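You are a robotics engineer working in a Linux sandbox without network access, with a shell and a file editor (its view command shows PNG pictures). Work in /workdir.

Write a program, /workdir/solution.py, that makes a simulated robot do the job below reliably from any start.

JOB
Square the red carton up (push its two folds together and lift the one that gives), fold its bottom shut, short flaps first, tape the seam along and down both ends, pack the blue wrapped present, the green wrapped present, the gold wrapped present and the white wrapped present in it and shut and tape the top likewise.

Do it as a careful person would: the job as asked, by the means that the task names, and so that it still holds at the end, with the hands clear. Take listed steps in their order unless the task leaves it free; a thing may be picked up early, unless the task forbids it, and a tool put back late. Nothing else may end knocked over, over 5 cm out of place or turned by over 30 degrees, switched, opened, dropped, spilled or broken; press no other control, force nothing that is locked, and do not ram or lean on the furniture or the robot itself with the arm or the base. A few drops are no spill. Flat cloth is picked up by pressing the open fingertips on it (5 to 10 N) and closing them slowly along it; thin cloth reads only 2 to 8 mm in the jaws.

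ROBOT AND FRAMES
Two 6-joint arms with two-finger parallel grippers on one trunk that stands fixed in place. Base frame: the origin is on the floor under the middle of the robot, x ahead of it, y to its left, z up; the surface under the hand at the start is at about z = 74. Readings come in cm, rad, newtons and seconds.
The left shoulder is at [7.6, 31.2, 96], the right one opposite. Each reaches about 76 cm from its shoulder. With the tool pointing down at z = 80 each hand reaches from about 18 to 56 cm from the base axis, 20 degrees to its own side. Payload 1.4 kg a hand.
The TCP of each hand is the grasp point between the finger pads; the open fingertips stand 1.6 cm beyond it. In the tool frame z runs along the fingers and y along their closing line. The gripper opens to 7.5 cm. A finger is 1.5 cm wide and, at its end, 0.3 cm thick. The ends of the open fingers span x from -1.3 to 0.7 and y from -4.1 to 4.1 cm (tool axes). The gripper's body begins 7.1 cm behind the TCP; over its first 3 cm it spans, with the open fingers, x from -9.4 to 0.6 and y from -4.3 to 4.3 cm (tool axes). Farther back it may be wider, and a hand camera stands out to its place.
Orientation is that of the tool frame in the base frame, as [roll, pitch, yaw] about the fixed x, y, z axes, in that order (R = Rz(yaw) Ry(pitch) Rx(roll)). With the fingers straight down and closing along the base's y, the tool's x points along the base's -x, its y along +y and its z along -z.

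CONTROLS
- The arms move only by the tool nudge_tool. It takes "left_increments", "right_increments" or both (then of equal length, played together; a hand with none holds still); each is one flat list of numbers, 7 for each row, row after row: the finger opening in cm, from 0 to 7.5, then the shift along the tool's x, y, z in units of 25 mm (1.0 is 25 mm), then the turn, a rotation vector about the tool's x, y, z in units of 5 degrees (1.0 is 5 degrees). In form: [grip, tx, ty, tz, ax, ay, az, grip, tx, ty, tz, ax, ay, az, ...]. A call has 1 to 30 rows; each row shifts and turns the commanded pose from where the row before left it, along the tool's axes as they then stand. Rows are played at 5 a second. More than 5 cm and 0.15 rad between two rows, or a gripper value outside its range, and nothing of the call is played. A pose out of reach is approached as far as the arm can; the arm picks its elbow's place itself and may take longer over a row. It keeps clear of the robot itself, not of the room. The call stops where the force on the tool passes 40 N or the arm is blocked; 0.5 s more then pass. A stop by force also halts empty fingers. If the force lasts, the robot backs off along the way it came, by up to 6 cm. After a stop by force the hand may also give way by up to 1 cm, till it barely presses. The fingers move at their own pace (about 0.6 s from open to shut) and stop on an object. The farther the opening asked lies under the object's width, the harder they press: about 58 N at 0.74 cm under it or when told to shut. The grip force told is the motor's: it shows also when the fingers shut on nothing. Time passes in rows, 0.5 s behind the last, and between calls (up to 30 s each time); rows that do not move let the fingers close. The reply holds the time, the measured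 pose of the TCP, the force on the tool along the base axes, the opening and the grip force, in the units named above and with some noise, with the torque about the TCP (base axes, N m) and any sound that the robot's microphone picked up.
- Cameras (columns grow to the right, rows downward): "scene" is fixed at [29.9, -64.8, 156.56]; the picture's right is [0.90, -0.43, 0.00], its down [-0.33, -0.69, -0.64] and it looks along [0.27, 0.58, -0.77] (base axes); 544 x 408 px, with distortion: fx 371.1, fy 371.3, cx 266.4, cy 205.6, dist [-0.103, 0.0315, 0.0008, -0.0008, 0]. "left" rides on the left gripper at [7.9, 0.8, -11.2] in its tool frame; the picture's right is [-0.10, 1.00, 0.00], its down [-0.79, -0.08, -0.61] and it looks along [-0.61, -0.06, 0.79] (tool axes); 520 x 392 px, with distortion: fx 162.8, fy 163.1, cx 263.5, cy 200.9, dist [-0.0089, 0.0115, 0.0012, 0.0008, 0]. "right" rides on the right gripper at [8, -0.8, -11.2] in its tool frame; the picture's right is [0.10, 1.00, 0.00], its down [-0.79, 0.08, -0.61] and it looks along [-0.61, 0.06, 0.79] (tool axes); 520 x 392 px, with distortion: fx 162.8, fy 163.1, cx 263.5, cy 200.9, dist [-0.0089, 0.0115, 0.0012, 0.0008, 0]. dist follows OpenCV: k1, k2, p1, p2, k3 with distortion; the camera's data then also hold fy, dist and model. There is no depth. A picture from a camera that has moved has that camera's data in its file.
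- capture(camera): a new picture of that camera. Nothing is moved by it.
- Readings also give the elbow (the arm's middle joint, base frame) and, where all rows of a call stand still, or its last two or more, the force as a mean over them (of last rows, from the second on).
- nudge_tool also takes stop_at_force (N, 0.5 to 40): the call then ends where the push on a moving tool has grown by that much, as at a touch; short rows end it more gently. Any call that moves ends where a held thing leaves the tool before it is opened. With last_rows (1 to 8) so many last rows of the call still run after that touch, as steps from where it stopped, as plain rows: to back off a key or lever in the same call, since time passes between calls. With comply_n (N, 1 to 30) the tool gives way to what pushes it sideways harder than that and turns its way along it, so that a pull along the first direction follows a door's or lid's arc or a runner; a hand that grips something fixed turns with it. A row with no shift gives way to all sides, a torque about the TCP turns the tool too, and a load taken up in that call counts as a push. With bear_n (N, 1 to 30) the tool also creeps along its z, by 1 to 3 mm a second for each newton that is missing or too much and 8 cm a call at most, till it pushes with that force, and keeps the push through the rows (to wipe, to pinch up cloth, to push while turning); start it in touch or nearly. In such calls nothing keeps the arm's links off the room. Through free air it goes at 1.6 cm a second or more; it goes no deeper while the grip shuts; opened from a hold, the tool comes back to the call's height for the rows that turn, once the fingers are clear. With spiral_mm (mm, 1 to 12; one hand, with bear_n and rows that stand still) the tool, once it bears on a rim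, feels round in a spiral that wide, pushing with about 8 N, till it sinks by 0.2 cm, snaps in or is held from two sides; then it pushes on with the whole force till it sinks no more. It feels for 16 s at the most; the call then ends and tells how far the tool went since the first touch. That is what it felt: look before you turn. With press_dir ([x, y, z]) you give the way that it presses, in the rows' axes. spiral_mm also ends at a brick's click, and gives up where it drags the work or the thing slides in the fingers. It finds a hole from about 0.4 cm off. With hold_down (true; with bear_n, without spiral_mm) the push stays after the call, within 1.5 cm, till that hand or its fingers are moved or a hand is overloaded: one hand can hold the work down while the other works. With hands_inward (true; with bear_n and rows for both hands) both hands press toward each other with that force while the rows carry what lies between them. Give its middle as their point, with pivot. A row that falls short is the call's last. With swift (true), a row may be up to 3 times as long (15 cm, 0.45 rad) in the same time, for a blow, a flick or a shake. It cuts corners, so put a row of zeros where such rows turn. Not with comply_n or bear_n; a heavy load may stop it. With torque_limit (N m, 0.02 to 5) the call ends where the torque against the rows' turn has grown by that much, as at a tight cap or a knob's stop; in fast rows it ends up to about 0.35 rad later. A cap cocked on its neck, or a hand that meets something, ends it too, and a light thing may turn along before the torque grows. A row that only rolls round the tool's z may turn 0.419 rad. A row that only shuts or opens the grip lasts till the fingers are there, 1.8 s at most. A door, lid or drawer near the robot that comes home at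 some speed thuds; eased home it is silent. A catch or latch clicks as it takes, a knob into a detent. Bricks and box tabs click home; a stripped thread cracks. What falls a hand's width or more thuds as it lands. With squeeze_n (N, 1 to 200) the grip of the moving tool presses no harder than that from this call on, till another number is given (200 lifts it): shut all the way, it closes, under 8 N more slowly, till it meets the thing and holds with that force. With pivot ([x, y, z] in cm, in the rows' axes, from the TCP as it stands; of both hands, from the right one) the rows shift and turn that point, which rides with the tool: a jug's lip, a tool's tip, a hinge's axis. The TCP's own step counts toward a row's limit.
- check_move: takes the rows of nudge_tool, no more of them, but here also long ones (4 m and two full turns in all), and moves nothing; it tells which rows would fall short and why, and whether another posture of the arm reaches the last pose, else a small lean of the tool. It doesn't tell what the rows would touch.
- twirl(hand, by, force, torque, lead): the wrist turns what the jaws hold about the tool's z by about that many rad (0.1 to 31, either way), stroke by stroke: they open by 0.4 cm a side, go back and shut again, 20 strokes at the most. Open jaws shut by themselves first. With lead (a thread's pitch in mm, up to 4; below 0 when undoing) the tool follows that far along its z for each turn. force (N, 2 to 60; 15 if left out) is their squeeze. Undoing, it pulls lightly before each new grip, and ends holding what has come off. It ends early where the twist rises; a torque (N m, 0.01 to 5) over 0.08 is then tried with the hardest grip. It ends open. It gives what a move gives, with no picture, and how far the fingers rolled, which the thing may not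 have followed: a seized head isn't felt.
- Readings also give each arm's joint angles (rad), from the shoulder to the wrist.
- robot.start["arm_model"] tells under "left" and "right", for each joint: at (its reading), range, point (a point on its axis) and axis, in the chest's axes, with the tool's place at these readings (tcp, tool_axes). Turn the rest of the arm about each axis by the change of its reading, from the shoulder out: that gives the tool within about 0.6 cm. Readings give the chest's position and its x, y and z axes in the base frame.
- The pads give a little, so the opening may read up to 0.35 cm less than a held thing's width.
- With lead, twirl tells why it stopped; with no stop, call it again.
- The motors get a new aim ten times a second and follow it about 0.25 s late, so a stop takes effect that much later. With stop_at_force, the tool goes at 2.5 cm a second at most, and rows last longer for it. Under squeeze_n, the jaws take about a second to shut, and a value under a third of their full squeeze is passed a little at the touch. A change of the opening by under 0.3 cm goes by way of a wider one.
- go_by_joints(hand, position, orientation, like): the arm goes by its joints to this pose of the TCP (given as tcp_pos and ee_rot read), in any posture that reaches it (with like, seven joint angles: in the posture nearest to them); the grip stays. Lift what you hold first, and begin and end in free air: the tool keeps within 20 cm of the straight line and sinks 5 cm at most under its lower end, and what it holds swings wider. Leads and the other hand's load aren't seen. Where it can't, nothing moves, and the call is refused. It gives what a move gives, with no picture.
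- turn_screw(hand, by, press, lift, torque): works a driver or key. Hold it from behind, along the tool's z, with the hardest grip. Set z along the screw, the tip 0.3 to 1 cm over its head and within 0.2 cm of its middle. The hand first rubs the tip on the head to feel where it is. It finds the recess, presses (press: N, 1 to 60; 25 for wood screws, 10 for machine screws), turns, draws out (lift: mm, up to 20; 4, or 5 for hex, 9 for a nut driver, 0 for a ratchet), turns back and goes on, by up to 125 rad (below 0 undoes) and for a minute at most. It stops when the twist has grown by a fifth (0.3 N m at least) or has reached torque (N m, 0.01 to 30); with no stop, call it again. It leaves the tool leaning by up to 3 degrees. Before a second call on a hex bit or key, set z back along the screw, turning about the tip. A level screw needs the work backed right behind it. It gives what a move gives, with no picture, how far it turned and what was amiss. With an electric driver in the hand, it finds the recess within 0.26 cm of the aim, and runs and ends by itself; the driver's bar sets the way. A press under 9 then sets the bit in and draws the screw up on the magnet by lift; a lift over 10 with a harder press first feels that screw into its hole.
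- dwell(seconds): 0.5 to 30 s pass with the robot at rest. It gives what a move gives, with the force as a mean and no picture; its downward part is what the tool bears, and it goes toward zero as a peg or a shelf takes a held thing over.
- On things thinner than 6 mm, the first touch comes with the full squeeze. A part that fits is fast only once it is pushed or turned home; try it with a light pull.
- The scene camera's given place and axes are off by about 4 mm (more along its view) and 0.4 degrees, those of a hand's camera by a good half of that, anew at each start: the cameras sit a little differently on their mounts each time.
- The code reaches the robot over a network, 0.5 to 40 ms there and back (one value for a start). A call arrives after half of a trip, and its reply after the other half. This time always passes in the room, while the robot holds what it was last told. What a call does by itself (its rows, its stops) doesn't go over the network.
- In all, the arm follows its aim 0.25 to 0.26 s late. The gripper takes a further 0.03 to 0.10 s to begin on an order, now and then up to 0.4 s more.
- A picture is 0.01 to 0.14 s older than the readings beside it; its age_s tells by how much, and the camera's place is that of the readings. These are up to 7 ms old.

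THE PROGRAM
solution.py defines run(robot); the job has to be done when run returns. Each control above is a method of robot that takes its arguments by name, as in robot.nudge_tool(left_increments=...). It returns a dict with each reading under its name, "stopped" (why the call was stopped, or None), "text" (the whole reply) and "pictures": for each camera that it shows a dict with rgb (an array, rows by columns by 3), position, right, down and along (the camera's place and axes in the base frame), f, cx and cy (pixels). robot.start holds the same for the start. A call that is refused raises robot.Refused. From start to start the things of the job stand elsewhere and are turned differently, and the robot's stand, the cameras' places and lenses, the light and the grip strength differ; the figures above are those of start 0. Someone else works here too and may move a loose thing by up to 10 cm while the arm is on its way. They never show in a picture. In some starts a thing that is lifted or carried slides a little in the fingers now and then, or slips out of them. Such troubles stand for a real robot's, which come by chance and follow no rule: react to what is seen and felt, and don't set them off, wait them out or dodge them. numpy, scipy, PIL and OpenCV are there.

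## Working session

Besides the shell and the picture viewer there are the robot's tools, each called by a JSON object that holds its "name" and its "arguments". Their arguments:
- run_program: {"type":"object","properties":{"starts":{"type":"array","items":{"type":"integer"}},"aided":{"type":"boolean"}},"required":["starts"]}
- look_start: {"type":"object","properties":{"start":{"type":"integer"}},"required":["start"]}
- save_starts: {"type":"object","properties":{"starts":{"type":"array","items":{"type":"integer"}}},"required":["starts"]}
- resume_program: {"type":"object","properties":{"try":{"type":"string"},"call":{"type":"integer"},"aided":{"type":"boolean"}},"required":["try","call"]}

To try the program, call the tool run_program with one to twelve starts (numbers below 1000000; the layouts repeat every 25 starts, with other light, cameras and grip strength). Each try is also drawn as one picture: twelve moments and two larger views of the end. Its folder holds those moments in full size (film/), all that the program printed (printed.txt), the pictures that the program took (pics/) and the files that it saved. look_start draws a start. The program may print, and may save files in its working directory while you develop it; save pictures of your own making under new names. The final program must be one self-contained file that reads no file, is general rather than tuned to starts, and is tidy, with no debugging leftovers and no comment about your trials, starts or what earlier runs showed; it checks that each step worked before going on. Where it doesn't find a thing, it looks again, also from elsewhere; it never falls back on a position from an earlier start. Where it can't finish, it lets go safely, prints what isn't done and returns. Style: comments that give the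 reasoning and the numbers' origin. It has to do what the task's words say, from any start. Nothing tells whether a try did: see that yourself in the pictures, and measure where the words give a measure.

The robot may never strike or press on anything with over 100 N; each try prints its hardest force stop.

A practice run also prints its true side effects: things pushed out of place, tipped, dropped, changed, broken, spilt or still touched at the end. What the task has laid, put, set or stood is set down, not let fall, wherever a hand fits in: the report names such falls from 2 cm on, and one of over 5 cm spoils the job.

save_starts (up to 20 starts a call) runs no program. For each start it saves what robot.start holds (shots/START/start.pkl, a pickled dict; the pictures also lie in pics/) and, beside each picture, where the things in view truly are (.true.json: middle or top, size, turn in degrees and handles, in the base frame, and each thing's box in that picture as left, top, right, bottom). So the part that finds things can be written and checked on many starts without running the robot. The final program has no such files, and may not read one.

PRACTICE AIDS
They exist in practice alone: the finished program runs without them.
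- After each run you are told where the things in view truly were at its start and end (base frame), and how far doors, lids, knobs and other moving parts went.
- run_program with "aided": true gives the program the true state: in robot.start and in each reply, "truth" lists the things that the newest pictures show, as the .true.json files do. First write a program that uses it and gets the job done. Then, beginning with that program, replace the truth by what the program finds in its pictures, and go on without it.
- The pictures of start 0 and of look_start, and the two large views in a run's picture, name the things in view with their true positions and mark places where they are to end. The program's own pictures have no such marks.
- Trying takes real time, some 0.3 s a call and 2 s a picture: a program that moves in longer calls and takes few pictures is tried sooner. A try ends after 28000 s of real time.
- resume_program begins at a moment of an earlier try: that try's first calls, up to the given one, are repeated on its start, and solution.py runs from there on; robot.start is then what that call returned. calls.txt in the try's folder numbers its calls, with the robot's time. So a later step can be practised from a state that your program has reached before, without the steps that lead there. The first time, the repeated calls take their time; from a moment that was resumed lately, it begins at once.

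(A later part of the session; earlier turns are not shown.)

```bash
cd /workdir; md5sum solution.py; cat src/e_square.py; cat runs/079_start195/printed.txt; cat runs/079_start179/printed.txt
```

```text
9aed4c2d8409b74172b427ef60484257  solution.py


# ---------------------------------------------------------------- squaring up
FOLD = LONG + SHORT                       # from the middle of the flat carton to a fold
FLAT = np.array([FOLD + .2, WALLS[0] + FLAP])
SPRING = 42                               # the tube springs back by this much, once it was held bent for 10 s


def footprint_room(job, poses, half, ignore=()):
    """How far a rectangle on the table, at each of these poses, keeps from the things."""
    rim = np.vstack([grid(np.linspace(-1, 1, 13), (-1, 1), [0]), grid((-1, 1), np.linspace(-1, 1, 9), [0])]) * [*half, 0]
    turns, middles = rot(Z, poses[:, 2]), job.spot(poses.T, 2)[:, None]
    room = np.full(len(poses), 20.)
    for box in job.boxes(('carton', *ignore)):
        inside = abs((box.centre - middles) @ turns)[:, 0, :2] - half
        room = np.minimum(room, np.minimum(box.distance(middles + rim @ np.swapaxes(turns, 1, 2)).min(1), inside.max(1) + 20 * (inside.max(1) > 0)))
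    return room


def at_fold(job, arm, pose, along, lean, angles):
    """A hand's fingertips at its fold, as the right fold rises about the crease 16 cm from it.

    The fingers slope by 40 degrees: upright ones would load the wrist too much at the 13 N that start the creases.
    """
    e, t = az(pose[2]), az(pose[2] + 90)
    R = frame(arm.side * e * np.tan(np.radians(40)) - Z + t * col(lean), -t)
    middle = job.spot(pose, BOARD) + t * col(along)
    if arm is job.left:
        return [(middle - (FOLD + .25 + 1.2) * e, R)]
    return [(middle + (LONG - SHORT) * e + (2 * SHORT + .5 + 1.2 * (a == 0)) * (e * cos(a) + Z * sin(a)), R) for a in angles]


FOLD_HOLDS = grid((-3.5, -2, 0, 2, 3.5), (.15, .35))
FOLD_COST = .03 * abs(FOLD_HOLDS[:, 0] + 1) + .5 * FOLD_HOLDS[:, 1]


def squaring_score(job, poses):
    """How well the flat carton could be squared at each of these poses."""
    score = np.minimum(footprint_room(job, poses, FLAT) + .6, (poses[:, 0] - 9 - job.front) / 2)
    alive = score > 0
    for arm in (job.left, job.right):
        ways = at_fold(job, arm, poses[alive].T[..., None], *FOLD_HOLDS.T, (0, 60, 130))
        rating = job.rate(arm, [(x + Z * .6, R) for x, R in ways], .4, ('carton', 'arm'), .6)
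        score[alive] = np.minimum(score[alive], (rating - FOLD_COST + FOLD_COST.min()).max(1))
    # The squared tube is then clamped from both sides, which suits the arms best straight ahead of them.
    tube = job.spot(poses.T) - SHORT * az(poses[:, 2])
    return score - (np.maximum(abs(tube[:, :2] - [42, -10]) - [5, 6], 0) / 10).sum(1) - np.maximum(abs(wrap(poses[:, 2] + 92)) - 12, 0) / 25


def drag_way(job):
    """Poses by which the flat carton gets to a good place for squaring, clear of the things."""
    now = job.carton.numbers[:3]
    axes = [np.arange(-12, 13) * 1.5, np.arange(-16, 17) * 1.5, wrap(-90 - now[2]) // 12 * 6 + np.arange(-20, 21) * 6]
    poses, shape = now + grid(*axes), [len(axis) for axis in axes]
    room = np.minimum(footprint_room(job, poses, FLAT), poses[:, 0] - 6 - job.front)
    toll = (1 + 4 * np.maximum(2 - room, 0) ** 2).reshape(shape)
    cost = np.where((poses == now).all(1), 0, np.inf).reshape(shape)
    steps = generate_binary_structure(3, 3)
    for _ in range(60):
        for around, length in ((generate_binary_structure(3, 1), 1), (generate_binary_structure(3, 2), 1.4), (steps, 1.7)):
            cost = np.minimum(cost, minimum_filter(cost, footprint=around, mode='nearest') + length * toll)
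    good = np.nonzero((room > 0) & (abs(wrap(poses[:, 2] + 90)) < 32))[0]
    merit = squaring_score(job, poses[good]) - .006 * cost.ravel()[good]
    way = [np.array(np.unravel_index(good[merit.argmax()], shape))]
    while cost[tuple(way[0])] > 0:
        moves = grid(*[(-1, 0, 1)] * 3).astype(int)
        near = np.clip(way[0] + moves, 0, np.array(shape) - 1)
        way.insert(0, near[np.argmin(cost[tuple(near.T)] + np.where(moves.any(1), .99 * norm(moves), 1e9) * toll[tuple(way[0])])])
    return poses[np.ravel_multi_index(np.array(way).T, shape)]


def drag(job, way):
    """Drags the flat carton under two fingertips. Only steep ones grip it better than the table does."""
    spots = grid(np.linspace(-16, 16, 9), (-10, -5, 0, 5, 10))
    options = np.array([(*spot, heading, dip) for spot in spots for heading in (-30, 0, 30) for dip in (62, 70, 80)])

    def track(arm, u, v, heading, dip):
        points = [job.spot(pose, 1.1) + az(pose[2]) * col(u) + az(pose[2] + 90) * col(v) for pose in way]
        return [(x, aim(arm.bearing(x) + heading, dip)) for x in points]

    merits = []
    for arm in (job.left, job.right):
        poses = track(arm, *options.T)
        rating = job.rate(arm, [(x + Z, R) for x, R in poses[::3] + poses[-1:]], 0, ('carton', 'arm'), 1)
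        merits.append((np.minimum(rating, .5) + options[:, 3] / 60 - abs(options[:, 2]) / 600).reshape(len(spots), -1))
    # The farther apart, the better they turn it; the left one has to stay left of the other, and the middle between.
    ends = [np.array([x for x, _ in track(job.left, *spots.T, 0, 90)])[k] for k in (0, -1)]
    apart = np.minimum(*[norm(x[:, None] - x) * ((x[:, None] - x)[..., 1] > 8) for x in ends])
    pairs = np.minimum(merits[0].max(1)[:, None], merits[1].max(1)) + np.minimum(apart, 28) / 25 - norm(spots[:, None] + spots) / 60
    for best in np.argsort(-pairs.ravel()):
        tracks = {arm: track(arm, *options.reshape(len(spots), -1, 4)[k, merit[k].argmax()])
                  for arm, merit, k in zip((job.left, job.right), merits, np.unravel_index(best, pairs.shape))}
        if job.apart(*tracks.values(), 0) > 4:
            break
    job.take_up({arm: (poses[0][0] + 4 * Z, poses[0][1], 0) for arm, poses in tracks.items()})
    job.move({arm: [Aim(*poses[0], force=-Z), Aim(force=-3.5 * Z)] for arm, poses in tracks.items()}, 1)
    # The soft arms would trail by over 1 cm, so they lead with the table's friction.
    job.move({arm: [Aim(x, R, force=1.5 * (x - before) / max(norm(x - before), .7) - 3.5 * Z)
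                    for (before, _), (x, R) in zip(poses, poses[1:])] for arm, poses in tracks.items()}, .8)
    job.move({arm: [Aim(arm.point()), Aim(arm.point() + 12 * Z, aim(arm.bearing(arm.p), 52))] for arm in tracks}, 2)
    job.expect(job.carton.changed(way[-1]))
    job.look(job.left, job.right, shift=4, rack=0)


def lay_out(job):
    """Drags the flat carton to where both hands get at its folds, unless it lies well."""
    for _ in range(8):
        now = squaring_score(job, job.carton.numbers[None, :3])[0]
        if now > .6:
            return
        way = drag_way(job)
        if squaring_score(job, way[-1:])[0] < now + .25:
            return
        drag(job, way[:9])


def racked(carton):
    """The lying tube as it may be after a mishap: from flat to bent past square, with its lower wall in place."""
    return [carton.changed(carton.numbers[:3] + SHORT * (cos(rack) - cos(carton.rack)) * az(carton.yaw), rack) for rack in (2, 30, 60, 90, 115)]


def raise_fold(job):
    """Pushes the folds together and lifts the right one, till the tube stands square."""
    left, right = job.left, job.right
    holds, gaps = {}, {left: 0, right: .75}          # the right fold nests in the slot between the fingertips
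    for _ in job.until_still():
        lay_out(job)
        for arm in gaps:
            holds[arm] = job.choose(arm, FOLD_HOLDS, lambda *hold: [(x + .6 * Z, R) for x, R in at_fold(
                job, arm, job.carton.numbers, *hold, (0, 60, 130))], .4, ('carton', 'arm'), FOLD_COST, .6)
        job.take_up({arm: (x + 8 * Z, R, gaps[arm]) for arm in gaps for x, R in at_fold(job, arm, job.carton.numbers, *holds[arm], [0])})
        job.look(left, right, shift=.5, rack=0)
    e, job.guesses = az(job.carton.yaw), racked(job.carton)
    starts = {arm: at_fold(job, arm, job.carton.numbers, *holds[arm], [0])[0] for arm in gaps}
    job.move({arm: [Aim(x + 1.5 * Z, R)] for arm, (x, R) in starts.items()}, 1.5)
    job.move({arm: [Aim(x, force=-2 * Z)] for arm, (x, R) in starts.items()}, .6)
    job.move({arm: [Aim(arm.point() + 1.2 * arm.side * e, force=arm.side * e - Z)] for arm in gaps}, .2)

    def push(force, x, step=1.):
        if not job.move({left: [Aim(force=force * e - 3 * Z)], right: [Aim(x, force=-force * e)]}, step):
            raise Trouble('the folds do not give')

    job.move({left: [Aim(force=7 * e - 3 * Z)], right: [Aim(force=-7 * e - Z)]}, .5)
    fold = right.point()
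    hinge = fold - (2 * SHORT + .4) * e
    for force in range(7, 23, 3):
        push(force, fold + 2.5 * Z, .5)
        if (fold - right.point()) @ e > 2.2:
            raise Trouble('the fingers slipped off the fold')
        if (right.point() - fold)[2] > 1.9:
            break

    def arc(angle, out=0.):
        return hinge + (2 * SHORT + out) * (e * cos(angle) + Z * sin(angle))

    def lift(angle, force):
        push(force, arc(angle, .3))
        note(job, 'lift', angle, force, f1(left.pushing()), f1(right.pushing()), '%.1f' % (span - norm(right.point() - left.point())))
        if norm(right.point() - hinge) < 2 * SHORT - 2.5:
            raise Trouble('the fingers slipped off the fold')

    span = norm(right.point() - left.point())
    lift(20, 11)
    lift(30, 10)
    # Until the creases give, the carton only tilts as a whole. Opened to 42 degrees, its folds are 2.4 cm closer.
    for force in range(7, 20, 3):
        lift(42, force)
        if norm(right.point() - left.point()) < span - 1.3:
            break
    else:
        push(7, fold)
        raise Trouble('the creases do not give')
    lift(56, 4)
    lift(70, 3)
    # The jaws now straddle the rising corner and press it down, which pins the tube while the left hand leaves.
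    inward = right.R[:, 2]
    right.move(arc(75) + inward, grip=3, force=3 * inward, step=.4)
    right.move(arc(88) + inward, force=-2 * e - 5 * Z, step=1)
    job.expect(job.carton.changed([*(hinge - LONG * e)[:2], job.carton.yaw], 90))
    leave_fold(job)


def leave_fold(job):
    """The left fingertips lie in the fold's notch, and would lift the tube unless they back out level."""
    left, e = job.left, az(job.carton.yaw)
    left.move(left.point() - 1.8 * e + .4 * Z, step=.6)
    job.move({left: [Aim(left.aimed() - 2 * e + 6 * Z), Aim(left.aimed() - 8 * e + 16 * Z)]}, 2)


def corner(job, angle, depth):
    """Fingertips astride the lying tube's upper right corner, with its right wall at this angle to the table."""
    carton, e = job.carton, az(job.carton.yaw)
    hinge = carton.centre + (LONG - SHORT * cos(carton.rack)) * e - SHORT * sin(carton.rack) * Z
    R = frame(-e * np.tan(np.radians(40)) - Z + .15 * az(carton.yaw + 90), -az(carton.yaw + 90))
    return hinge + 2 * SHORT * (e * cos(angle) + Z * sin(angle)) + depth * R[:, 2], R


def bend(job, last):
    """Bends the tube to this angle, holds it so, and lets go."""
    arm = job.right
    for _ in range(3):
        carton, e = job.carton, az(job.carton.yaw)
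        sense = np.sign(last - carton.rack)
        # A push along the wall pins the tube to the table; should it slide all the same, the picture tells.
        job.move({arm: [Aim(*corner(job, angle, 1), force=2.5 * sense * (Z * cos(angle) - e * sin(angle)) - 7 * (e * cos(angle) + Z * sin(angle)))
                        for angle in np.linspace(carton.rack, last, 5)[1:]]}, 1)
        job.expect(carton.changed(carton.numbers[:3] + SHORT * (cos(last) - cos(carton.rack)) * e, last))
        job.guesses = racked(job.carton)
        job.look(job.left, rack=6)
        if sense * (last - job.carton.rack) < 4:
            break
    job.wait(10)
    carton = job.carton
    rest = carton.rack - sense * SPRING
    job.move({arm: [corner(job, angle, depth) for angle, depth in (
        (mix(carton.rack, rest, .35), .5), (mix(carton.rack, rest, .7), .5), (rest, .5), (rest - 8 * sense, -1), (rest - 12 * sense, -4), (rest - 12 * sense, -9))]}, 1)
    job.expect(carton.changed(carton.numbers[:3] + SHORT * (cos(rest) - cos(carton.rack)) * e, rest))


def take_corner(job):
    """Sets the right hand on the corner of a tube that is partly open. A low one would slide, so it is raised against the left hand."""
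    left, right, low = job.left, job.right, job.carton.rack < 70

    def lower_fold(*hold):
        return at_fold(job, left, racked(job.carton)[0].numbers, *hold, [0])[0]

    for _ in job.until_still():
        if low:
            hold = job.choose(left, FOLD_HOLDS, lambda *hold: [(lower_fold(*hold)[0] + .6 * Z, lower_fold(*hold)[1])], .4, ('carton', 'arm'), FOLD_COST, .6)
            job.travel(left, lower_fold(*hold)[0] + 10 * Z, lower_fold(*hold)[1], 0)
        job.travel(right, *corner(job, job.carton.rack, -6), 3)
        job.look(left, right, shift=.7)
    carton, e = job.carton, az(job.carton.yaw)
    if low:
        x, R = lower_fold(*hold)
        job.move({left: [Aim(x + 1.5 * Z, R), Aim(x, force=-2 * Z)]}, .8)
        left.move(left.point() + 1.2 * e, force=e - Z, step=.2)
    right.move(*corner(job, carton.rack, -1), step=1)
    right.move(*corner(job, carton.rack, 1), force=-4 * Z * (not low), step=.5)
    if low:
        angles = np.linspace(carton.rack, 88, 6)
        job.move({left: [Aim(force=4 * e - 3 * Z)] * len(angles), right: [Aim(*corner(job, angle, 1), force=-4 * e) for angle in angles]}, 1)
        right.move(force=-2 * e - 5 * Z, step=1)
        job.expect(racked(carton)[3])
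        leave_fold(job)


def square(job):
    """Opens the flat carton to a tube, and bends that past square so that it springs back to square."""
    if job.carton.rack < 20:
        raise_fold(job)
    elif abs(job.carton.rack - 90) < 6:
        return
    else:
        take_corner(job)
    bend(job, 90 + SPRING if job.carton.rack <= 90 else 90 - SPRING + 8)
    job.overlook()
    job.guesses = racked(job.carton)
    job.look(job.left, job.right, rack=15)
    if abs(job.carton.rack - 90) > 9:
        raise Trouble('the carton did not stay square')


# ---------------------------------------------------------------- turning and swivelling

def turn_over(job, axis, stance, goal, raised=0):
    """Clamps the carton between the open fingertips of both hands and turns it about one of its own axes to this stance."""
    hands, gap, force = (job.left, job.right), 6, 8
    angle = rotvec(stance @ job.carton.stance.T) @ axis
    half = (LONG if axis is X else SHORT) + BOARD

    def stage(t):
        """The carton on its way. It is lifted by just 2 cm, so that it could not fall far."""
        u = np.clip((t - .12) / .76, 0, 1)
        now = job.carton.numbers[:3]
        return job.carton.changed(mix(now, goal, u), stance=rot(axis, angle * u) @ job.carton.stance), u, min(2, 17 * t, 17 - 17 * t)

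    def clamp(arm, t, bearing, first, last, face, back=0):
        carton, u, lift = stage(t)
        leftwards = rot(Z, carton.yaw) @ axis
        leftwards = leftwards * np.sign(leftwards[1])
        # The fingers lean off the clamp's axis in a direction that turns with the carton.
        swing = bearing + angle * u * (rot(Z, carton.yaw) @ axis @ leftwards)
        lean, slope = rot(leftwards, swing) @ np.cross(leftwards, Z), mix(first, last, u)
        z = -arm.side * leftwards * col(cos(slope)) + lean * col(sin(slope))
        middle = carton.centre + lift * Z + rot(rot(Z, carton.yaw) @ axis, angle * (u - 1)) @ Z * raised
        return middle + arm.side * leftwards * (half + .3 + back), frame(z, lean * col(face)), -arm.side * leftwards

    job.wanted = None
    ways, options = {}, grid(range(-90, 200, 10), range(6, 37, 6), range(6, 37, 6), (1, -1))
    for _ in job.until_still():
        for arm in hands:
            ways[arm] = job.choose(arm, options, lambda *way: [clamp(arm, t, *way, back) for t, back in (
                (0, 4), (0, 2), (0, 0), (.12, 0), (.3, 0), (.5, 0), (.7, 0), (.88, 0), (1, 0), (1, 4))], gap, ('carton', 'arm'), (options[:, 1:3] > 30).sum(1) / 5, 1.5)
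        job.take_up({arm: (*clamp(arm, 0, *ways[arm], 4)[:2], gap) for arm in hands})
        job.look(*hands, shift=.7)

    def go(stages, step):
        aims = {arm: [] for arm in hands}
        for arm in hands:
            for t, back, push in stages:
                x, R, inward = clamp(arm, t, *ways[arm], back)
                aims[arm].append(Aim(x - .3 * Z * (t == 1), R, gap, push * inward))
        if not job.move(aims, step):
            raise Trouble('the hands were stopped while turning the carton')

    job.guesses = [job.carton, stage(1)[0]]
    go([(0, 2, 0)], 1.5)
    go([(0, 0, 0), (0, 0, 2), (0, 0, force)], .5)
    go([(t, 0, force) for t in np.linspace(.12, .88, 11)], 1.3)
    go([(1, 0, force), (1, 0, 0), (1, 1.5, 0), (1, 4, 0)], .7)
    job.expect(stage(1)[0])
    job.look(*hands)
    if not np.allclose(job.carton.stance, stance):
        raise Trouble('the carton did not turn')
    job.wanted = goal


def swivel(job, goal, *senses):
    """Pinches a standing long flap and slides the carton to the goal, in the given sense or the one that suits the arm."""
    arm = job.right

    def turn(sense):
        # Half a turn brings the carton back to the same place. A little the wrong way is better than nearly that.
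        return sense * (((goal[2] - job.carton.yaw) * sense + 20) % 180 - 20)

    def pinch(t, along, lean, face, side, sense, above=0):
        start = job.carton.numbers[:3]
        yaw = start[2] + t * turn(sense)
        z = -Z * col(cos(lean)) - az(yaw) * col(sin(lean))
        point = job.spot(mix(start, goal, t), job.carton.rim[2] - job.table + FLAP - 2.2 + above)
        return point + az(yaw) * col(along) + (SHORT + BOARD / 2) * az(yaw + 90 * side), frame(z, np.cross(az(yaw + 90 * face), z))

    options = grid((-6, -3, 0, 3, 6), range(-60, 61, 10), (1, -1), (1, -1), senses or (1, -1))
    job.wanted = None
    job.overlook(job.left)
    for _ in job.until_still():
        hold = job.choose(arm, options, lambda *hold: [pinch(t, *hold, above) for t, above in (
            (0, 6), (0, 0), (.25, 0), (.5, 0), (.75, 0), (1, 0), (1, 6))], 5, ('carton',), abs(options) @ [.02, .002, 0, 0, 0] + abs(turn(options[:, 4])) / 900)
        job.travel(arm, *pinch(0, *hold, 6), 5)
        job.look(job.left, arm, shift=.7)
    arm.move(*pinch(0, *hold, 3))
    arm.move(*pinch(0, *hold), step=1)
    arm.move(grip=0)
    job.guesses = [job.carton]
    job.move({arm: [pinch(t, *hold) for t in np.linspace(.1, 1, 10)]}, 1.5)
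    arm.move(grip=4)
    arm.move(*pinch(1, *hold, 7), step=1.5)
    job.expect(job.carton.changed(goal))
    job.look(job.left, arm)
    job.wanted = goal
Beginning an action anew, because the fingers slipped off the fold.
Beginning an action anew, because the fingers slipped off the fold.
Beginning an action anew, because the fingers slipped off the fold.
Beginning an action anew, because the fingers slipped off the fold.
Beginning an action anew, because the fingers slipped off the fold.
Beginning an action anew, because the fingers slipped off the fold.
Beginning an action anew, because the fingers slipped off the fold.
Beginning an action anew, because the fingers slipped off the fold.
Beginning an action anew, because the fingers slipped off the fold.
Stopped while squaring the carton up: the fingers slipped off the fold. Not done: squaring the carton up, folding the bottom shut, taping the bottom, turning the carton over, packing the blue present, packing the green present, packing the gold present, packing the white present, folding the top shut, taping the top, putting the tape gun back.
Beginning an action anew, because the carton is not as expected.
Beginning an action anew, because the carton is not as expected.
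Beginning an action anew, because the carton is not as expected.
Beginning an action anew, because the carton is not as expected.
Beginning an action anew, because the carton is not as expected.
Beginning an action anew, because the carton is not as expected.
Beginning an action anew, because the carton is not as expected.
Beginning an action anew, because the carton is not as expected.
Beginning an action anew, because the blue present has slipped from the hand.
Stopped while packing the blue present: the carton is not as expected. Not done: packing the blue present, packing the green present, packing the gold present, packing the white present, folding the top shut, taping the top, putting the tape gun back.
```

```bash
cd /workdir; cat src/h_pack.py; cat src/d_job.py
```

```text
# ---------------------------------------------------------------- the presents
SQUEEZE = 20                              # N: holds a present, and does not crush it
ENOUGH = .15                              # the least rating at which a present is taken
MOVING_DIPS, PACKING_DIPS = range(40, 89, 4), range(48, 57, 4)
# A finger is 2.5 cm thick above the present. Leaning the hand takes that away from the wall, and leaves room for a second present.
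LEAN = 15
SIDES = dict(blue=-1, green=1, gold=1, white=-1)      # left (1) or right, in the half that is then the far one
ZONE = np.hypot(LONG, SHORT) + 3          # the carton is swivelled within this radius


def hand_front(dip):
    """How far the hand's shadow reaches ahead of the TCP. With the camera it is 21 cm long, the carton 22."""
    return np.maximum(9.4 * sin(dip) - 4.5 * cos(dip), 3.5)


def on_present(job, name, pose, turn, dip, above=0):
    """A hand across a present's width, 1 cm under its top. turn is 0 or 180, for the end from which it comes."""
    size, heading = job.sizes[name], pose[2] + turn
    R = aim(heading, dip)
    # The present ends just within the hand's shadow.
    return job.spot(pose, size[2] - 1 + above) + az(heading) * col(size[0] / 2 + .6 - hand_front(dip)) + R @ TIP, R


def holds(job, arm, name, pose, options):
    """Rates ways (turn, dip) of taking a present at a pose. One that stands on end has to be laid down first."""
    score = job.rate(arm, [on_present(job, name, pose, *options, above) for above in (0, 3, 7)], 6.4, (name, 'arm'), .6)
    return score - 5 * (job.sizes[name][2] > 6)


def best_hold(job, arm, name, dips):
    options = grid((0, 180), dips)
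    score = holds(job, arm, name, job.places[name], options.T) - abs(options[:, 1] - 56) / 100
    return score.max(), options[score.argmax()]


def movable(job, name):
    """How well the better hand could take a present, up to what is enough."""
    return min(max(best_hold(job, arm, name, MOVING_DIPS)[0] for arm in (job.left, job.right)), ENOUGH)


def packable(job, name):
    return min(best_hold(job, job.right, name, PACKING_DIPS)[0], ENOUGH)


def neighbours(job, name):
    return [other for other in PRESENTS if other != name and other in job.places]


def earlier(job, name):
    return [other for other in itertools.takewhile(name.__ne__, PRESENTS) if other in job.places]


def take_present(job, arm, name, dips):
    """Lifts a present, and returns the hand's dip."""
    def hold(dips):
        score, way = best_hold(job, arm, name, dips)
        log('   pick hold', name, arm.name, '%.2f' % score, way)
        if score < -.4:
            raise Trouble('the %s present cannot be reached' % name)
        return way

    for _ in job.until_still(name):
        way = hold(dips)
        job.travel(arm, *on_present(job, name, job.places[name], *way, 7), OPEN)
        job.spy(name, arm)
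    pose, size, way = job.places[name], job.sizes[name], hold(way[1:])
    job.travel(arm, *on_present(job, name, pose, *way, 6), OPEN)
    x = on_present(job, name, pose, *way)[0]
    arm.move(x + 3.5 * Z, step=1)
    # The jaws have 1 cm to spare on each side, so the way down makes up for the arm's lag.
    arm.move(x - .7 * (arm.point() - arm.aimed()) * [1, 1, 0], step=1)
    job.grasp(arm, name, size[1], squeeze_n=SQUEEZE)
    balls = job.spot(pose, 2) + grid(np.linspace(-1, 1, 4) * (size[0] / 2 - 1.5), (-1, 1), [0]) @ rot(Z, pose[2]).T
    arm.carry(np.c_[(balls - x) @ arm.R + TIP, [2] * 8])
    if not arm.shift(5 * Z, step=1.5):
        raise Trouble('the %s present was not lifted' % name)
    return way[1]


def packing_pose(job, aside=0):
    """The carton lies along the right arm for packing: at the place of work, or this much further round to the right."""
    base = np.array([BASE_X, -BASE_Y, job.table])
    x = base + rot(Z, -aside) @ (job.spot(job.work) - base)
    return np.r_[x[:2], job.right.bearing(x) - 8]


def standing_at(job, pose):
    return [Carton([*pose, 90] + [0] * 8, STANDING, job.table).bounds()]


def off_zone(job, name, poses):
    """How far a present at each of these poses keeps from the place where the carton is worked on."""
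    local = ((job.spot(job.work) - job.spot(poses.T))[:, None] @ rot(Z, poses[:, 2]))[:, 0, :2]
    return norm(np.maximum(abs(local) - job.sizes[name][:2] / 2, 0)) - ZONE


def in_turn(job, name, rating):
    """A rating as it will be at this present's turn: beside the carton, and with those before it packed."""
    return job.supposing(rating, carton=standing_at(job, packing_pose(job)), **{other: [] for other in earlier(job, name)})


def astray(job, name):
    """Whether a present lies in the carton's way, or would be out of reach behind it."""
    return off_zone(job, name, job.places[name][None])[0] < -1.2 or in_turn(job, name, lambda: max(
        best_hold(job, job.left, name, MOVING_DIPS)[0], packable(job, name))) < ENOUGH


def free_place(job, arm, name, dip):
    """A place out of the carton's way where this hand can set a present down, at best one from where it can be packed."""
    # Once the packing has begun, the hands no longer need the table to the right of the carton.
    across = np.r_[np.arange(-46, -32, 1.5) if arm is job.right and job.carton.rack > 45 else [], np.arange(-6, job.side - 2, 1.5)]
    poses = grid(np.arange(job.front + 4, 62, 1.5), across, range(-90, 91, 15))
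    half = job.sizes[name][:2] / 2
    inside = np.minimum(poses[:, 0] - job.front - half @ abs(az(poses[:, 2])).T[:2], job.side - poses[:, 1] - half @ abs(az(poses[:, 2])).T[1::-1])
    room = np.min([footprint_room(job, poses, half, (name,)) - 1.5, off_zone(job, name, poses), inside], 0)
    poses, room = poses[room > -1], room[room > -1]
    if not len(poses):
        raise Trouble('there is no room for the %s present' % name)
    score = np.min([holds(job, arm, name, poses.T, (0, dip)), .4 + room / 3, np.full(len(poses), .6)], 0)

    def rated(hand, most):
        return np.clip(holds(job, hand, name, poses.T, (0, 52)), -.3, most)

    # Second best is a place from where it can be moved again, or packed once its neighbours are.
    alone = {other: [] for other in neighbours(job, name)}
    later = in_turn(job, name, lambda: rated(job.right, .6) + np.maximum(rated(job.left, .3), rated(job.right, .3))
                    + job.supposing(lambda: rated(job.right, .2), **alone))
    past = (poses[:, 1] < job.work[1]) * bool(earlier(job, name))        # there it hinders none of those that go first
    score = score + np.where(score > 0, later + .6 * past, -1) - norm(poses[:, :2] - job.places[name][:2]) / 150
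    waiting = [other for other in neighbours(job, name) if job.carton.rack < 45 and astray(job, other)]

    def ease():
        return (sum(3 * max(movable(job, other), -.3) for other in waiting) + sum(in_turn(job, other, lambda: (
            3 * max(movable(job, other), -.3) + max(packable(job, other), -.3) / 2)) for other in earlier(job, name)))

    # The best places are tried in turn for how much they would hinder the hands at presents that are taken before.
    unhindered, tried = job.supposing(ease, **{name: []}), np.zeros(len(poses), bool)
    for _ in range(40):
        best = score.argmax()
        if not tried[best]:
            alike = ~tried & (norm(poses[:, :2] - poses[best, :2]) < 1.6) & (abs(poses[:, 2] - poses[best, 2]) < 20)
            score[alike] -= unhindered - job.supposing(ease, **{name: job.cover(name, poses[best])})
            tried |= alike
    best = np.argmax(score - 9 * ~tried)
    log('   pick place', name, '%.2f' % score[best], '%.2f' % later[best], poses[best], tried.sum())
    return poses[best]


def lay_down(job, name):
    """Takes a present that stands on end by its top and tips it over. Tells whether a hand could.

    The hand turns it by 30 degrees, past its balance. Held lightly, it then turns on between the fingertips as they sink.
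    """
    def tipped(turn, dip, sense, angle, above=0):
        pose, size = job.places[name], job.sizes[name]
        ahead, half, high = az(pose[2] + turn) * col(sense), np.where(turn % 180, size[1], size[0]) / 2, size[2] - 1.3
        R = aim(pose[2] + turn, dip + sense * min(angle, 30))
        return job.spot(pose, above) + ahead * col(half * (1 - cos(angle)) + high * sin(angle)) + Z * col(high * cos(angle) + half * sin(angle)) + R @ TIP, R

    def merit(arm):
        lying = np.c_[(tipped(*options.T, 90)[0] - Z)[:, :2], job.places[name][2] + options[:, 0]]
        room = np.min([footprint_room(job, lying, np.array([2, 3]), (name,)), job.carton.bounds().distance(job.spot(lying.T, 2)) - 3,
                       lying[:, 0] - job.front - 2, job.side - lying[:, 1] - 2], 0)
        rating = job.rate(arm, [tipped(*options.T, *stage) for stage in ((0, 5), (0, 0), (30, 0), (70, 0), (70, 5))], 6.4, (name, 'arm'), .6)
        # It is best laid on a broad face.
        return np.minimum(np.minimum(rating, room), .6 - .2 * (options[:, 0] % 180 > 0))

    options = grid(range(0, 360, 90), range(36, 89, 4), (1, -1))
    for _ in job.until_still(name):
        arm = max(job.left, job.right, key=lambda arm: merit(arm).max())
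        option = options[merit(arm).argmax()]
        log('   pick tip', arm.name, '%.2f' % merit(arm).max(), option)
        if merit(arm).max() < 0:
            return False
        job.park(job.other(arm))
        job.travel(arm, *tipped(*option, 0, 7), OPEN)
        job.spy(name, arm)
    job.move({arm: [tipped(*option, 0, above) for above in (4, 0)]}, 1)
    arm.move(grip=0, squeeze_n=5)
    job.move({arm: [Aim(*tipped(*option, angle), force=-Z * (angle > 30)) for angle in range(10, 71, 10)]}, .7)
    arm.move(grip=OPEN, squeeze_n=200)
    arm.shift(7 * Z, step=1.5)
    job.sizes[name] = abs(LYING[int(option[0] % 180 > 0)] @ PRESENTS[name][0])
    job.spy(name, arm)
    note(job, 'tipped', f1(job.places[name]), present_truth(job, name))
    return True


def pull_in(job, name):
    """Hooks a fingertip over a present's far edge and draws it closer. That turns it along the arm."""
    way = 7

    def edge(arm, end, heading):
        """A point on the far side, near one end (1 or -1), or the middle of the far end (0); and the normal there."""
        pose, size = job.places[name], job.sizes[name]
        ahead = az(arm.bearing(job.spot(pose)) + heading)
        out = az(pose[2] + 90 * abs(end))
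        out = out * col(np.sign((out * ahead).sum(-1)))
        point = job.spot(pose, size[2] - 1) + out * col(np.where(end, size[1], size[0]) / 2) + az(pose[2]) * col(end * (size[0] / 2 - 1.7))
        return point, out, ahead

    def hook(arm, end, heading, dip, above=0, pulled=0):
        point, _, ahead = edge(arm, end, heading)
        return point + above * Z + ahead * col(.8 + 1 / np.tan(np.radians(dip)) - pulled), aim(azimuth(ahead), dip)

    def merit(arm):
        pose, (end, heading, dip) = job.places[name], options.T
        _, out, ahead = edge(arm, end, heading)
        drawn = np.c_[(job.spot(pose) - max(way / 2, .7 * job.sizes[name][2]) * ahead)[:, :2], np.full(len(options), pose[2])]
        rating = job.rate(arm, [hook(arm, *options.T, *where) for where in ((4, 0), (0, 0), (0, way))], 0, (name, 'arm'), .6)
        room = np.min([footprint_room(job, drawn, job.sizes[name][:2] / 2, (name,)), job.carton.bounds().distance(job.spot(drawn.T, 2)) - 5,
                       10 * (drawn[:, 0] - job.front - 3), 10 * (job.side - drawn[:, 1] - 3)], 0)
        x, R = hook(arm, *options.T, 4)
        rating = np.minimum(rating, .5) + 30 * np.minimum(arm.angles(x - R @ TIP, R)[1] + .03, 0)
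        # An edge that faces the pull is best, and the end that is nearer already comes round soonest.
        nearer = -end * (az(pose[2]) @ az(arm.bearing(job.spot(pose))))
        return rating + np.minimum(room, 0) / 8 + .7 * (out * ahead).sum(-1) + .4 * nearer + dip / 100 - abs(heading) / 200

    options = grid((-1, 0, 1), range(-30, 31, 10), range(34, 67, 4))
    for _ in job.until_still(name):
        arm = max(job.left, job.right, key=lambda arm: merit(arm).max())
        option = options[merit(arm).argmax()]
        log('   pick hook', arm.name, '%.2f' % merit(arm).max(), option)
        if merit(arm).max() < 0:
            raise Trouble('the %s present cannot be reached' % name)
        job.park(job.other(arm))
        job.travel(arm, *hook(arm, *option, 6, 2), 0)
        job.spy(name, arm)
    job.travel(arm, *hook(arm, *option, 4))
    arm.move(*hook(arm, *option), step=1)
    job.tumbled.add(name)
    arm.move(*hook(arm, *option, 0, way), force=-Z, step=.8)
    arm.shift(6 * Z, step=1.5)
    job.spy(name, arm)
    note(job, 'pulled', f1(job.places[name]), present_truth(job, name))


def slide_carton_aside(job, name):
    """Slides the open carton away from a present that lies against it. Tells whether that would help."""
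    def free(carton):
        return job.supposing(lambda: movable(job, name), carton=carton, **{other: [] for other in neighbours(job, name)}) >= ENOUGH

    poses = np.array([packing_pose(job, aside) for aside in (0, 5, 10, 15)])
    for pose, room in zip(poses, footprint_room(job, poses, np.array([LONG, SHORT]), (name,))):
        if room > 1 and not free(job.things['carton']) and free(standing_at(job, pose)):
            swivel(job, pose)
            return True
    return False


def better_hand(job, name):
    """The hand to move a present with, and its dip. One that hinders the packing is best taken past the carton, by the right hand."""
    leftwards = -.42 if job.carton.rack > 45 and earlier(job, name) else .25
    arm = max(job.left, job.right, key=lambda arm: best_hold(job, arm, name, MOVING_DIPS)[0] + leftwards * arm.side)
    return arm, best_hold(job, arm, name, MOVING_DIPS)[1][1]


def obstacle(job, name, rating=movable):
    """A present that keeps the hands from this one, and that can be set down where it does not."""
    loose = [other for other in neighbours(job, name) if movable(job, other) >= ENOUGH]
    for other in sorted(loose, key=lambda other: norm(job.places[other][:2] - job.places[name][:2])):
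        def free(boxes):
            return job.supposing(lambda: rating(job, name), **{**{one: [] for one in loose}, other: boxes}) >= ENOUGH

        arm, dip = better_hand(job, other)
        if free([]) and not free(job.things[other]) and free(job.cover(other, free_place(job, arm, other, dip))):
            return other


def lay_open(job, name):
    """Sees to it that a hand can take a present: moves what is in the way, or else draws the present closer."""
    for _ in range(6):
        if movable(job, name) >= ENOUGH:
            return
        if job.sizes[name][2] > 6 and lay_down(job, name):
            continue
        other = obstacle(job, name)
        if other:
            move_present(job, other)
        elif job.carton.rack < 45 or not slide_carton_aside(job, name):
            pull_in(job, name)


def move_present(job, name):
    arm = better_hand(job, name)[0]
    job.park(job.other(arm))
    dip = take_present(job, arm, name, MOVING_DIPS)
< truncated lines 290-488 >
..., [6 * cos(lean), LEAFLET[1], norm(face) + 2])]
        if name == 'gun':
            up = GUN_HALF * Z
            parts = [(X + up, 0, 2 * HANDLE), (ROLL + up, 0, [10, 10, 5.8]), (ROLL + up, 45, [10, 10, 5.8]),
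                     (mix(ROLL, ROLLER, .7) + up, azimuth(ROLLER - ROLL), [10, 3, 5.8])]
            return [Box(foot + axes @ (middle * [1, self.gun_up, 1]), axes @ rot(Z, yaw * self.gun_up), size) for middle, yaw, size in parts]
        return [Box(foot + self.sizes[name][2] / 2 * Z, axes, self.sizes[name])]

    def note(self, name, pose):
        self.places[name], self.things[name] = np.array(pose), self.cover(name, pose)

    def supposing(self, rating, **things):
        """A rating as it would be with other boxes for these things."""
        now, self.things = self.things, {**self.things, **things}
        score = rating()
        self.things = now
        return score

    def view(self, arm=None):
        """A picture from a hand's camera, or else the fixed one, without the parts that the robot hides."""
        name = arm.name if arm else 'scene'
        reply = self.robot.capture(camera=name)
        self.state = {**self.state, **reply}
        view = View(reply['pictures'][name], arm.reading()[0] if arm else None)
        if arm:
            p, R = arm.reading()
            half = arm.gap() / 2
            for s in (1, -1):
                finger = [(x, s * (half + y), z) for z, xs, ys in ((1.6, (-1.3, .7), (0, .35)), (-7.1, (-9.4, .7), (0, 2.9)))
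                          for x in xs for y in ys]
                view.hide(p + finger @ R.T, 3)
            view.hide(p + grid((-9.4, .8), (-4.8, 4.8), (-7, -10.3)) @ R.T, 3)
            view.hide(p + np.vstack([grid((-4.4, -.3), (-4, 4), (-9, -15.5))]) @ R.T, 3)
            view.cover(p + arm.held[:, :3] @ R.T, arm.held[:, 3] + 1.2)
            view.arm = arm
        self.errors.begin(view)
        for other in (self.left, self.right):
            centres, radii = other.balls(inverse(other.side, *other.pose())[0], other.gap())
            if other is not arm:
                view.cover(centres, radii + 1.5)
        return view

    def hide_things(self, view, ignore=()):
        for name in self.places:
            if name != 'leaflet' and name not in ignore:
                for box in self.things.get(name, ()):
                    view.hide(box.corners(), 4)

    def match(self, views, guesses, doubt):
        """Fits the carton to pictures, from each guess and then from farther off, as it may have been moved."""
        # From close by, a board's brown cut edge parts the red by up to 12 pixels.
        borders = [view.border(view.carton_mask(6 if view.arm else 0)) for view in views]
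        best = (-1,)
        for stray in (0, 0, 3, 3, 6, 6, 6, 9, 9, 9, 9, 9):
            for guess in guesses:
                start = guess.numbers + stray * np.r_[self.random.normal(0, [.7, .7, 2]), np.zeros(9)]
                numbers, share, errors = fit(lambda n: carton_solid(n, guess.stance, self.table), start, doubt,
                                             views, borders, self.errors.of(views), reach=14 if best[0] < 0 else 30)
                numbers[3] = wrap(numbers[3] - 70, 180) + 70        # walls at -40 degrees make the same tube as at 140
                if share > best[0]:
                    best, likeliest = (share, Carton(numbers, guess.stance, self.table), errors), guess
                if share > .72:
                    return best
            if best[0] > .6:
                guesses = [likeliest]
            doubt = np.maximum(doubt, np.r_[5, 5, 15, np.zeros(9)])
        return best

    def look(self, *arms, shift=2., rack=3., flaps=0., least=.5):
        """Finds the carton anew, and with it how far these hands are from their readings. Returns the views."""
        views = [self.view(arm) for arm in (None, *arms)]
        for view in views:
            self.hide_things(view)
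        ajar = (self.carton.upper > 0) & (self.carton.upper < 90)
        doubt = np.r_[shift, shift, 3 * shift, rack, np.maximum(8 * ajar, flaps), np.zeros(4)]
        share, carton, errors = self.match(views, [self.carton, *self.guesses], doubt)
        # Deep shade may hide a part of the outline for good, so less will do once an action has failed twice.
        if share < least * (.8 if self.variety else 1):
            raise Trouble('the carton is not as expected')
        self.expect(carton)
        self.guesses = []
        self.errors.learn(views, errors, (self.left, self.right))
        return views

    def in_way(self, arm, goal):
        """Whether the other arm is where this one would be at a goal."""
        other = self.other(arm)
        poses = {arm: [goal[:2]], other: [(other.aimed(), other.R)]}
        return self.apart(poses[self.left], poses[self.right], OPEN) < 3

    def overlook(self, *arms):
        """Takes these hands, or both, out of the way, to where their cameras see the whole table."""
        places = {self.right: ([32, -38, 106], aim(8, 64)), self.left: ([32, 14, 106], aim(-18, 64))}
        goals = {arm: (np.array(places[arm][0], float), places[arm][1], 0) for arm in arms or sorted(places, key=lambda arm: -arm.p[2])}
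        for arm in sorted(goals, key=lambda arm: self.in_way(arm, goals[arm])):
            self.travel(arm, *goals[arm])

    def park(self, arm):
        """Takes a hand to its own side, so that the other has the whole table."""
        self.travel(arm, np.array([27., arm.side * 42, 104]), aim(20 * arm.side, 64), 0)

    def take_up(self, goals):
        """Takes both hands to their goals (point, axes, opening). If the second is in the first one's way, it makes room."""
        first, second = goals
        try:
            if self.in_way(first, goals[first]):
                raise Trouble('the hands are too close')
            self.travel(first, *goals[first], least=3)
        except Trouble:
            self.park(second)
            self.travel(first, *goals[first])
        self.travel(second, *goals[second])

    def hover(self, arm, x):
        """Takes the fingertips to x, pointing down as steeply as the arm can, for a look at what lies below."""
        dips = grid(range(66, 25, -5))
        heading = .7 * arm.bearing(x)
        dip = self.choose(arm, dips, lambda dip: [(x, aim(heading, dip))], 0, cost=-dips[:, 0] / 40)[0]
        self.travel(arm, x, aim(heading, dip), 0)

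    def grasp(self, arm, name, width, **options):
        arm.move(grip=0, **options)
        note(self, 'took', name, 'gap %.2f' % arm.gap(), f1(self.places[name]), gun_truth(self) if name == 'gun' else present_truth(self, name))
        if abs(arm.gap() - width) > .6:
            raise Trouble('the hand missed the %s' % called(name))
        arm.taken = name, arm.aimed(), arm.R
        del self.things[name]

    def release(self, arm, gap):
        """Opens the hand once what it holds bears on the ground."""
        arm.carry()
        arm.move(force=-1.5 * Z, step=.3)
        arm.taken = None
        arm.move(grip=gap, squeeze_n=200)

    def set_down(self, arm, pose, x, R):
        """Sets what the hand holds on the table at this pose; x and R are the hand's for it."""
        name = arm.taken[0]
        self.travel(arm, x + 5 * Z, R)
        self.move({arm: [(x + 1.5 * Z, R), (x + .4 * Z, R)]}, 1)
        self.release(arm, min(OPEN, arm.gap() + 4))
        self.note(name, pose)
        arm.shift(6.5 * Z, step=1.5)

    def displaced(self):
        """Whether the carton is farther from where it was put than the arms' reach allows for."""
        off = O if self.wanted is None else self.carton.numbers[:3] - self.wanted
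        return norm(off[:2]) > 4.5 or abs(wrap(off[2], 180)) > 15

    def until_still(self, name='carton'):
        """Repeats an approach that ends with a look, till the thing lies where the hand was aimed. Someone may move it."""
        for _ in range(4):
            before = self.carton.numbers[:3] if name == 'carton' else self.places[name]
            yield
            if name == 'carton' and self.displaced():
                raise Trouble('the carton is not where it was put')
            change = (self.carton.numbers[:3] if name == 'carton' else self.places[name]) - before
            if norm(change[:2]) < 2.5 and abs(wrap(change[2], 180)) < 10:
                return
        raise Trouble('the %s does not lie still' % called(name))

    def find(self, name, views, near=None):
        """Looks for a present or the gun, all over the table or near a place. Tells whether it was found."""
        gun = name == 'gun'
        yaws = np.arange(-180, 180, 9) if gun else np.arange(0, 180, 20)
        if near is None:
            across = np.arange(-80, -10, 2) if gun else np.arange(-52 if name in self.places else -30, 42)
            poses = grid(np.arange(self.front + 2, 76, 1 + gun), across, yaws)
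        else:
            poses = grid(np.arange(-13, 14) + near[0], np.arange(-13, 14) + near[1], yaws[abs(wrap(yaws - near[2])) < 60] if gun else yaws)
        # Gold on blue looks much like blue on gold, but two presents cannot share a place.
        for other in set(PRESENTS) & set(self.things) - {name}:
            poses = poses[norm(poses[:, :2] - self.places[other][:2]) > 4]
        for view in views:
            for box in self.things['carton'] + self.things['leaflet'] + ([] if gun else self.things.get('gun', [])):
                view.hide(box.corners())
        found = []
        for view, stance in itertools.product(views, ((1, -1) if gun else LYING)[:None if name in self.tumbled else 1]):
            pose, score = locate([view], gun_marks(stance) if gun else present_marks(name, stance), poses, self.table)
            log('   find', name, f1(pose), '%.2f' % score)
            # In doubt, a present that may have tumbled lies the same way up as before.
            if name in self.tumbled and not gun:
                score += .12 * np.allclose(abs(stance @ PRESENTS[name][0]), self.sizes[name])
            # Of the pictures that show it, one from close by tells its place best.
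            if score > (.6 if gun else .4):
                found.append((score - norm(view.place - self.spot(pose)) / 60, pose, stance))
        if not found:
            return False
        _, pose, stance = max(found, key=lambda one: one[0])
        if gun:
            self.gun_up = stance
        else:
            self.sizes[name] = abs(stance @ PRESENTS[name][0])
        self.note(name, pose)
        return True

    def search(self, name, arm, last):
        """Looks for a present or the gun from several places about where it last was. Tells whether it was found."""
        for x, y in ((last[0] - 8, last[1]), (34, last[1] + 12), (34, last[1] - 12), (48, last[1] / 2)):
            with contextlib.suppress(Trouble):
                self.hover(arm, np.array([np.clip(x, 30, 50), y, self.table + 28]))
            if self.find(name, [self.view(arm), self.view()]):
                return True
        return False

    def spy(self, name, arm):
        """Finds a present or the gun anew, from where the hand is, or else from other places."""
        if not self.find(name, [self.view(arm)], self.places[name]) and not self.search(name, arm, self.places[name]):
            raise Trouble('the %s is not to be found' % called(name))


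def flat_carton(job, views):
    """Finds the flat carton. Its slits, 16 cm from one fold and 22 from the other, tell which way round it lies."""
    guesses = []
    for view in views[1:]:
        red = view.on_level(np.argwhere(view.carton_mask())[:, ::-1], job.table + 1)
        if len(red) > 500:
            middle, (a, b), yaw = cv2.minAreaRect(red[:, :2].astype(np.float32))
            guesses.append(Carton([*middle, wrap(yaw + 90 * (b > a) + 90, 180) - 90, 2] + [0] * 8, ON_LONG_WALL, job.table))
    doubt = np.r_[5, 5, 20, np.zeros(9)]
    share, carton, errors = job.match(views, guesses, doubt) if guesses else (0, None, None)
    if share < .6:
        raise Trouble('the flat carton is not to be seen')

    def slit(along):
        spots = grid(along + np.arange(-1.4, 1.5, .2), np.r_[-12:-5.5:.5, 6:12.5:.5], [0]) @ rot(Z, carton.yaw).T
        depth = 0
        for view, error in zip(views, errors[0].reshape(-1, 6)):
            pixels = view.project(job.spot(carton.numbers, 1.2) + spots, error)
            light = view.read(view.light * view.open, pixels).reshape(15, -1)
            depth += ((1 - light.min(0) / (np.median(light, 0) + 1)) * light.all(0)).sum()
        return depth

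    if slit(LONG - SHORT) > slit(SHORT - LONG):
        _, carton, errors = job.match(views, [carton.changed(carton.numbers[:3] + [0, 0, 180])], doubt)
    job.expect(carton)
    job.errors.learn(views, errors, (job.left, job.right))


def survey(job):
    """Finds the carton, the presents, the gun, the leaflet and the table's edges."""
    left, right = job.left, job.right
    job.things = {'unseen': [Box([50, -20, job.table], np.eye(3), [60, 140, 24])]}
    job.overlook()
    views = [job.view(arm) for arm in (None, left, right)]
    flat_carton(job, views)
    job.note('leaflet', locate(views, leaflet_marks(), grid(range(50, 96), range(-54, 10, 3), range(-36, 37, 3)), job.table)[0])
    for view in views:
        view.hide(job.carton.bounds().corners(), 3)
    x, y = job.carton.centre[:2]
    job.front = x - 6 - table_edge(views[1:], grid([x - 6], np.arange(-30, 36) + y, [job.table]), -X)
    # Closer looks, and from other places as long as something is missing.
    missing, seen = ['gun', *PRESENTS], {left: [views[1]], right: [views[2]]}
    for x, aside in ((41, 0), (50, 12), (30, 10), (48, -6), (40, 20), (30, -8)):
        for arm, y, names in ((right, -50 - aside / 2, ['gun']), (left, 4 + aside, list(PRESENTS))):
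            if set(names) & set(missing):
                job.hover(arm, np.array([x, y, job.table + 26]))
                seen[arm].append(job.look(arm, shift=.2, rack=0)[1])
                missing = [name for name in missing if name not in names or not job.find(name, seen[arm])]
    if missing:
        raise Trouble('not found: ' + ', '.join(missing))
    del job.things['unseen']
    for view in seen[left]:
        job.hide_things(view)
    side = max(job.places[name][1] for name in PRESENTS)
    job.side = side = side + table_edge(seen[left], grid(np.arange(4, 48) + job.front, [side], [job.table]), Y)
    # Some 10 cm beside the table stands a sideboard, 8 cm higher and with tall things on it; to the right is a wall.
    job.things['room'] = [Box([job.front + 50, side + 29, job.table], np.eye(3), [60, 40, 18]),
                          Box([75, side + 37, job.table], np.eye(3), [50, 40, 64]),
                          Box([50, side - 125, job.table], np.eye(3), [140, 40, 200])]
    # Here both arms reach all round the carton, and the gun gets behind it, with room to spare.
    job.work, job.home = np.array([max(41.5, job.front + 10), np.clip(side - 32, -16, -13), -35]), job.places['gun']
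```

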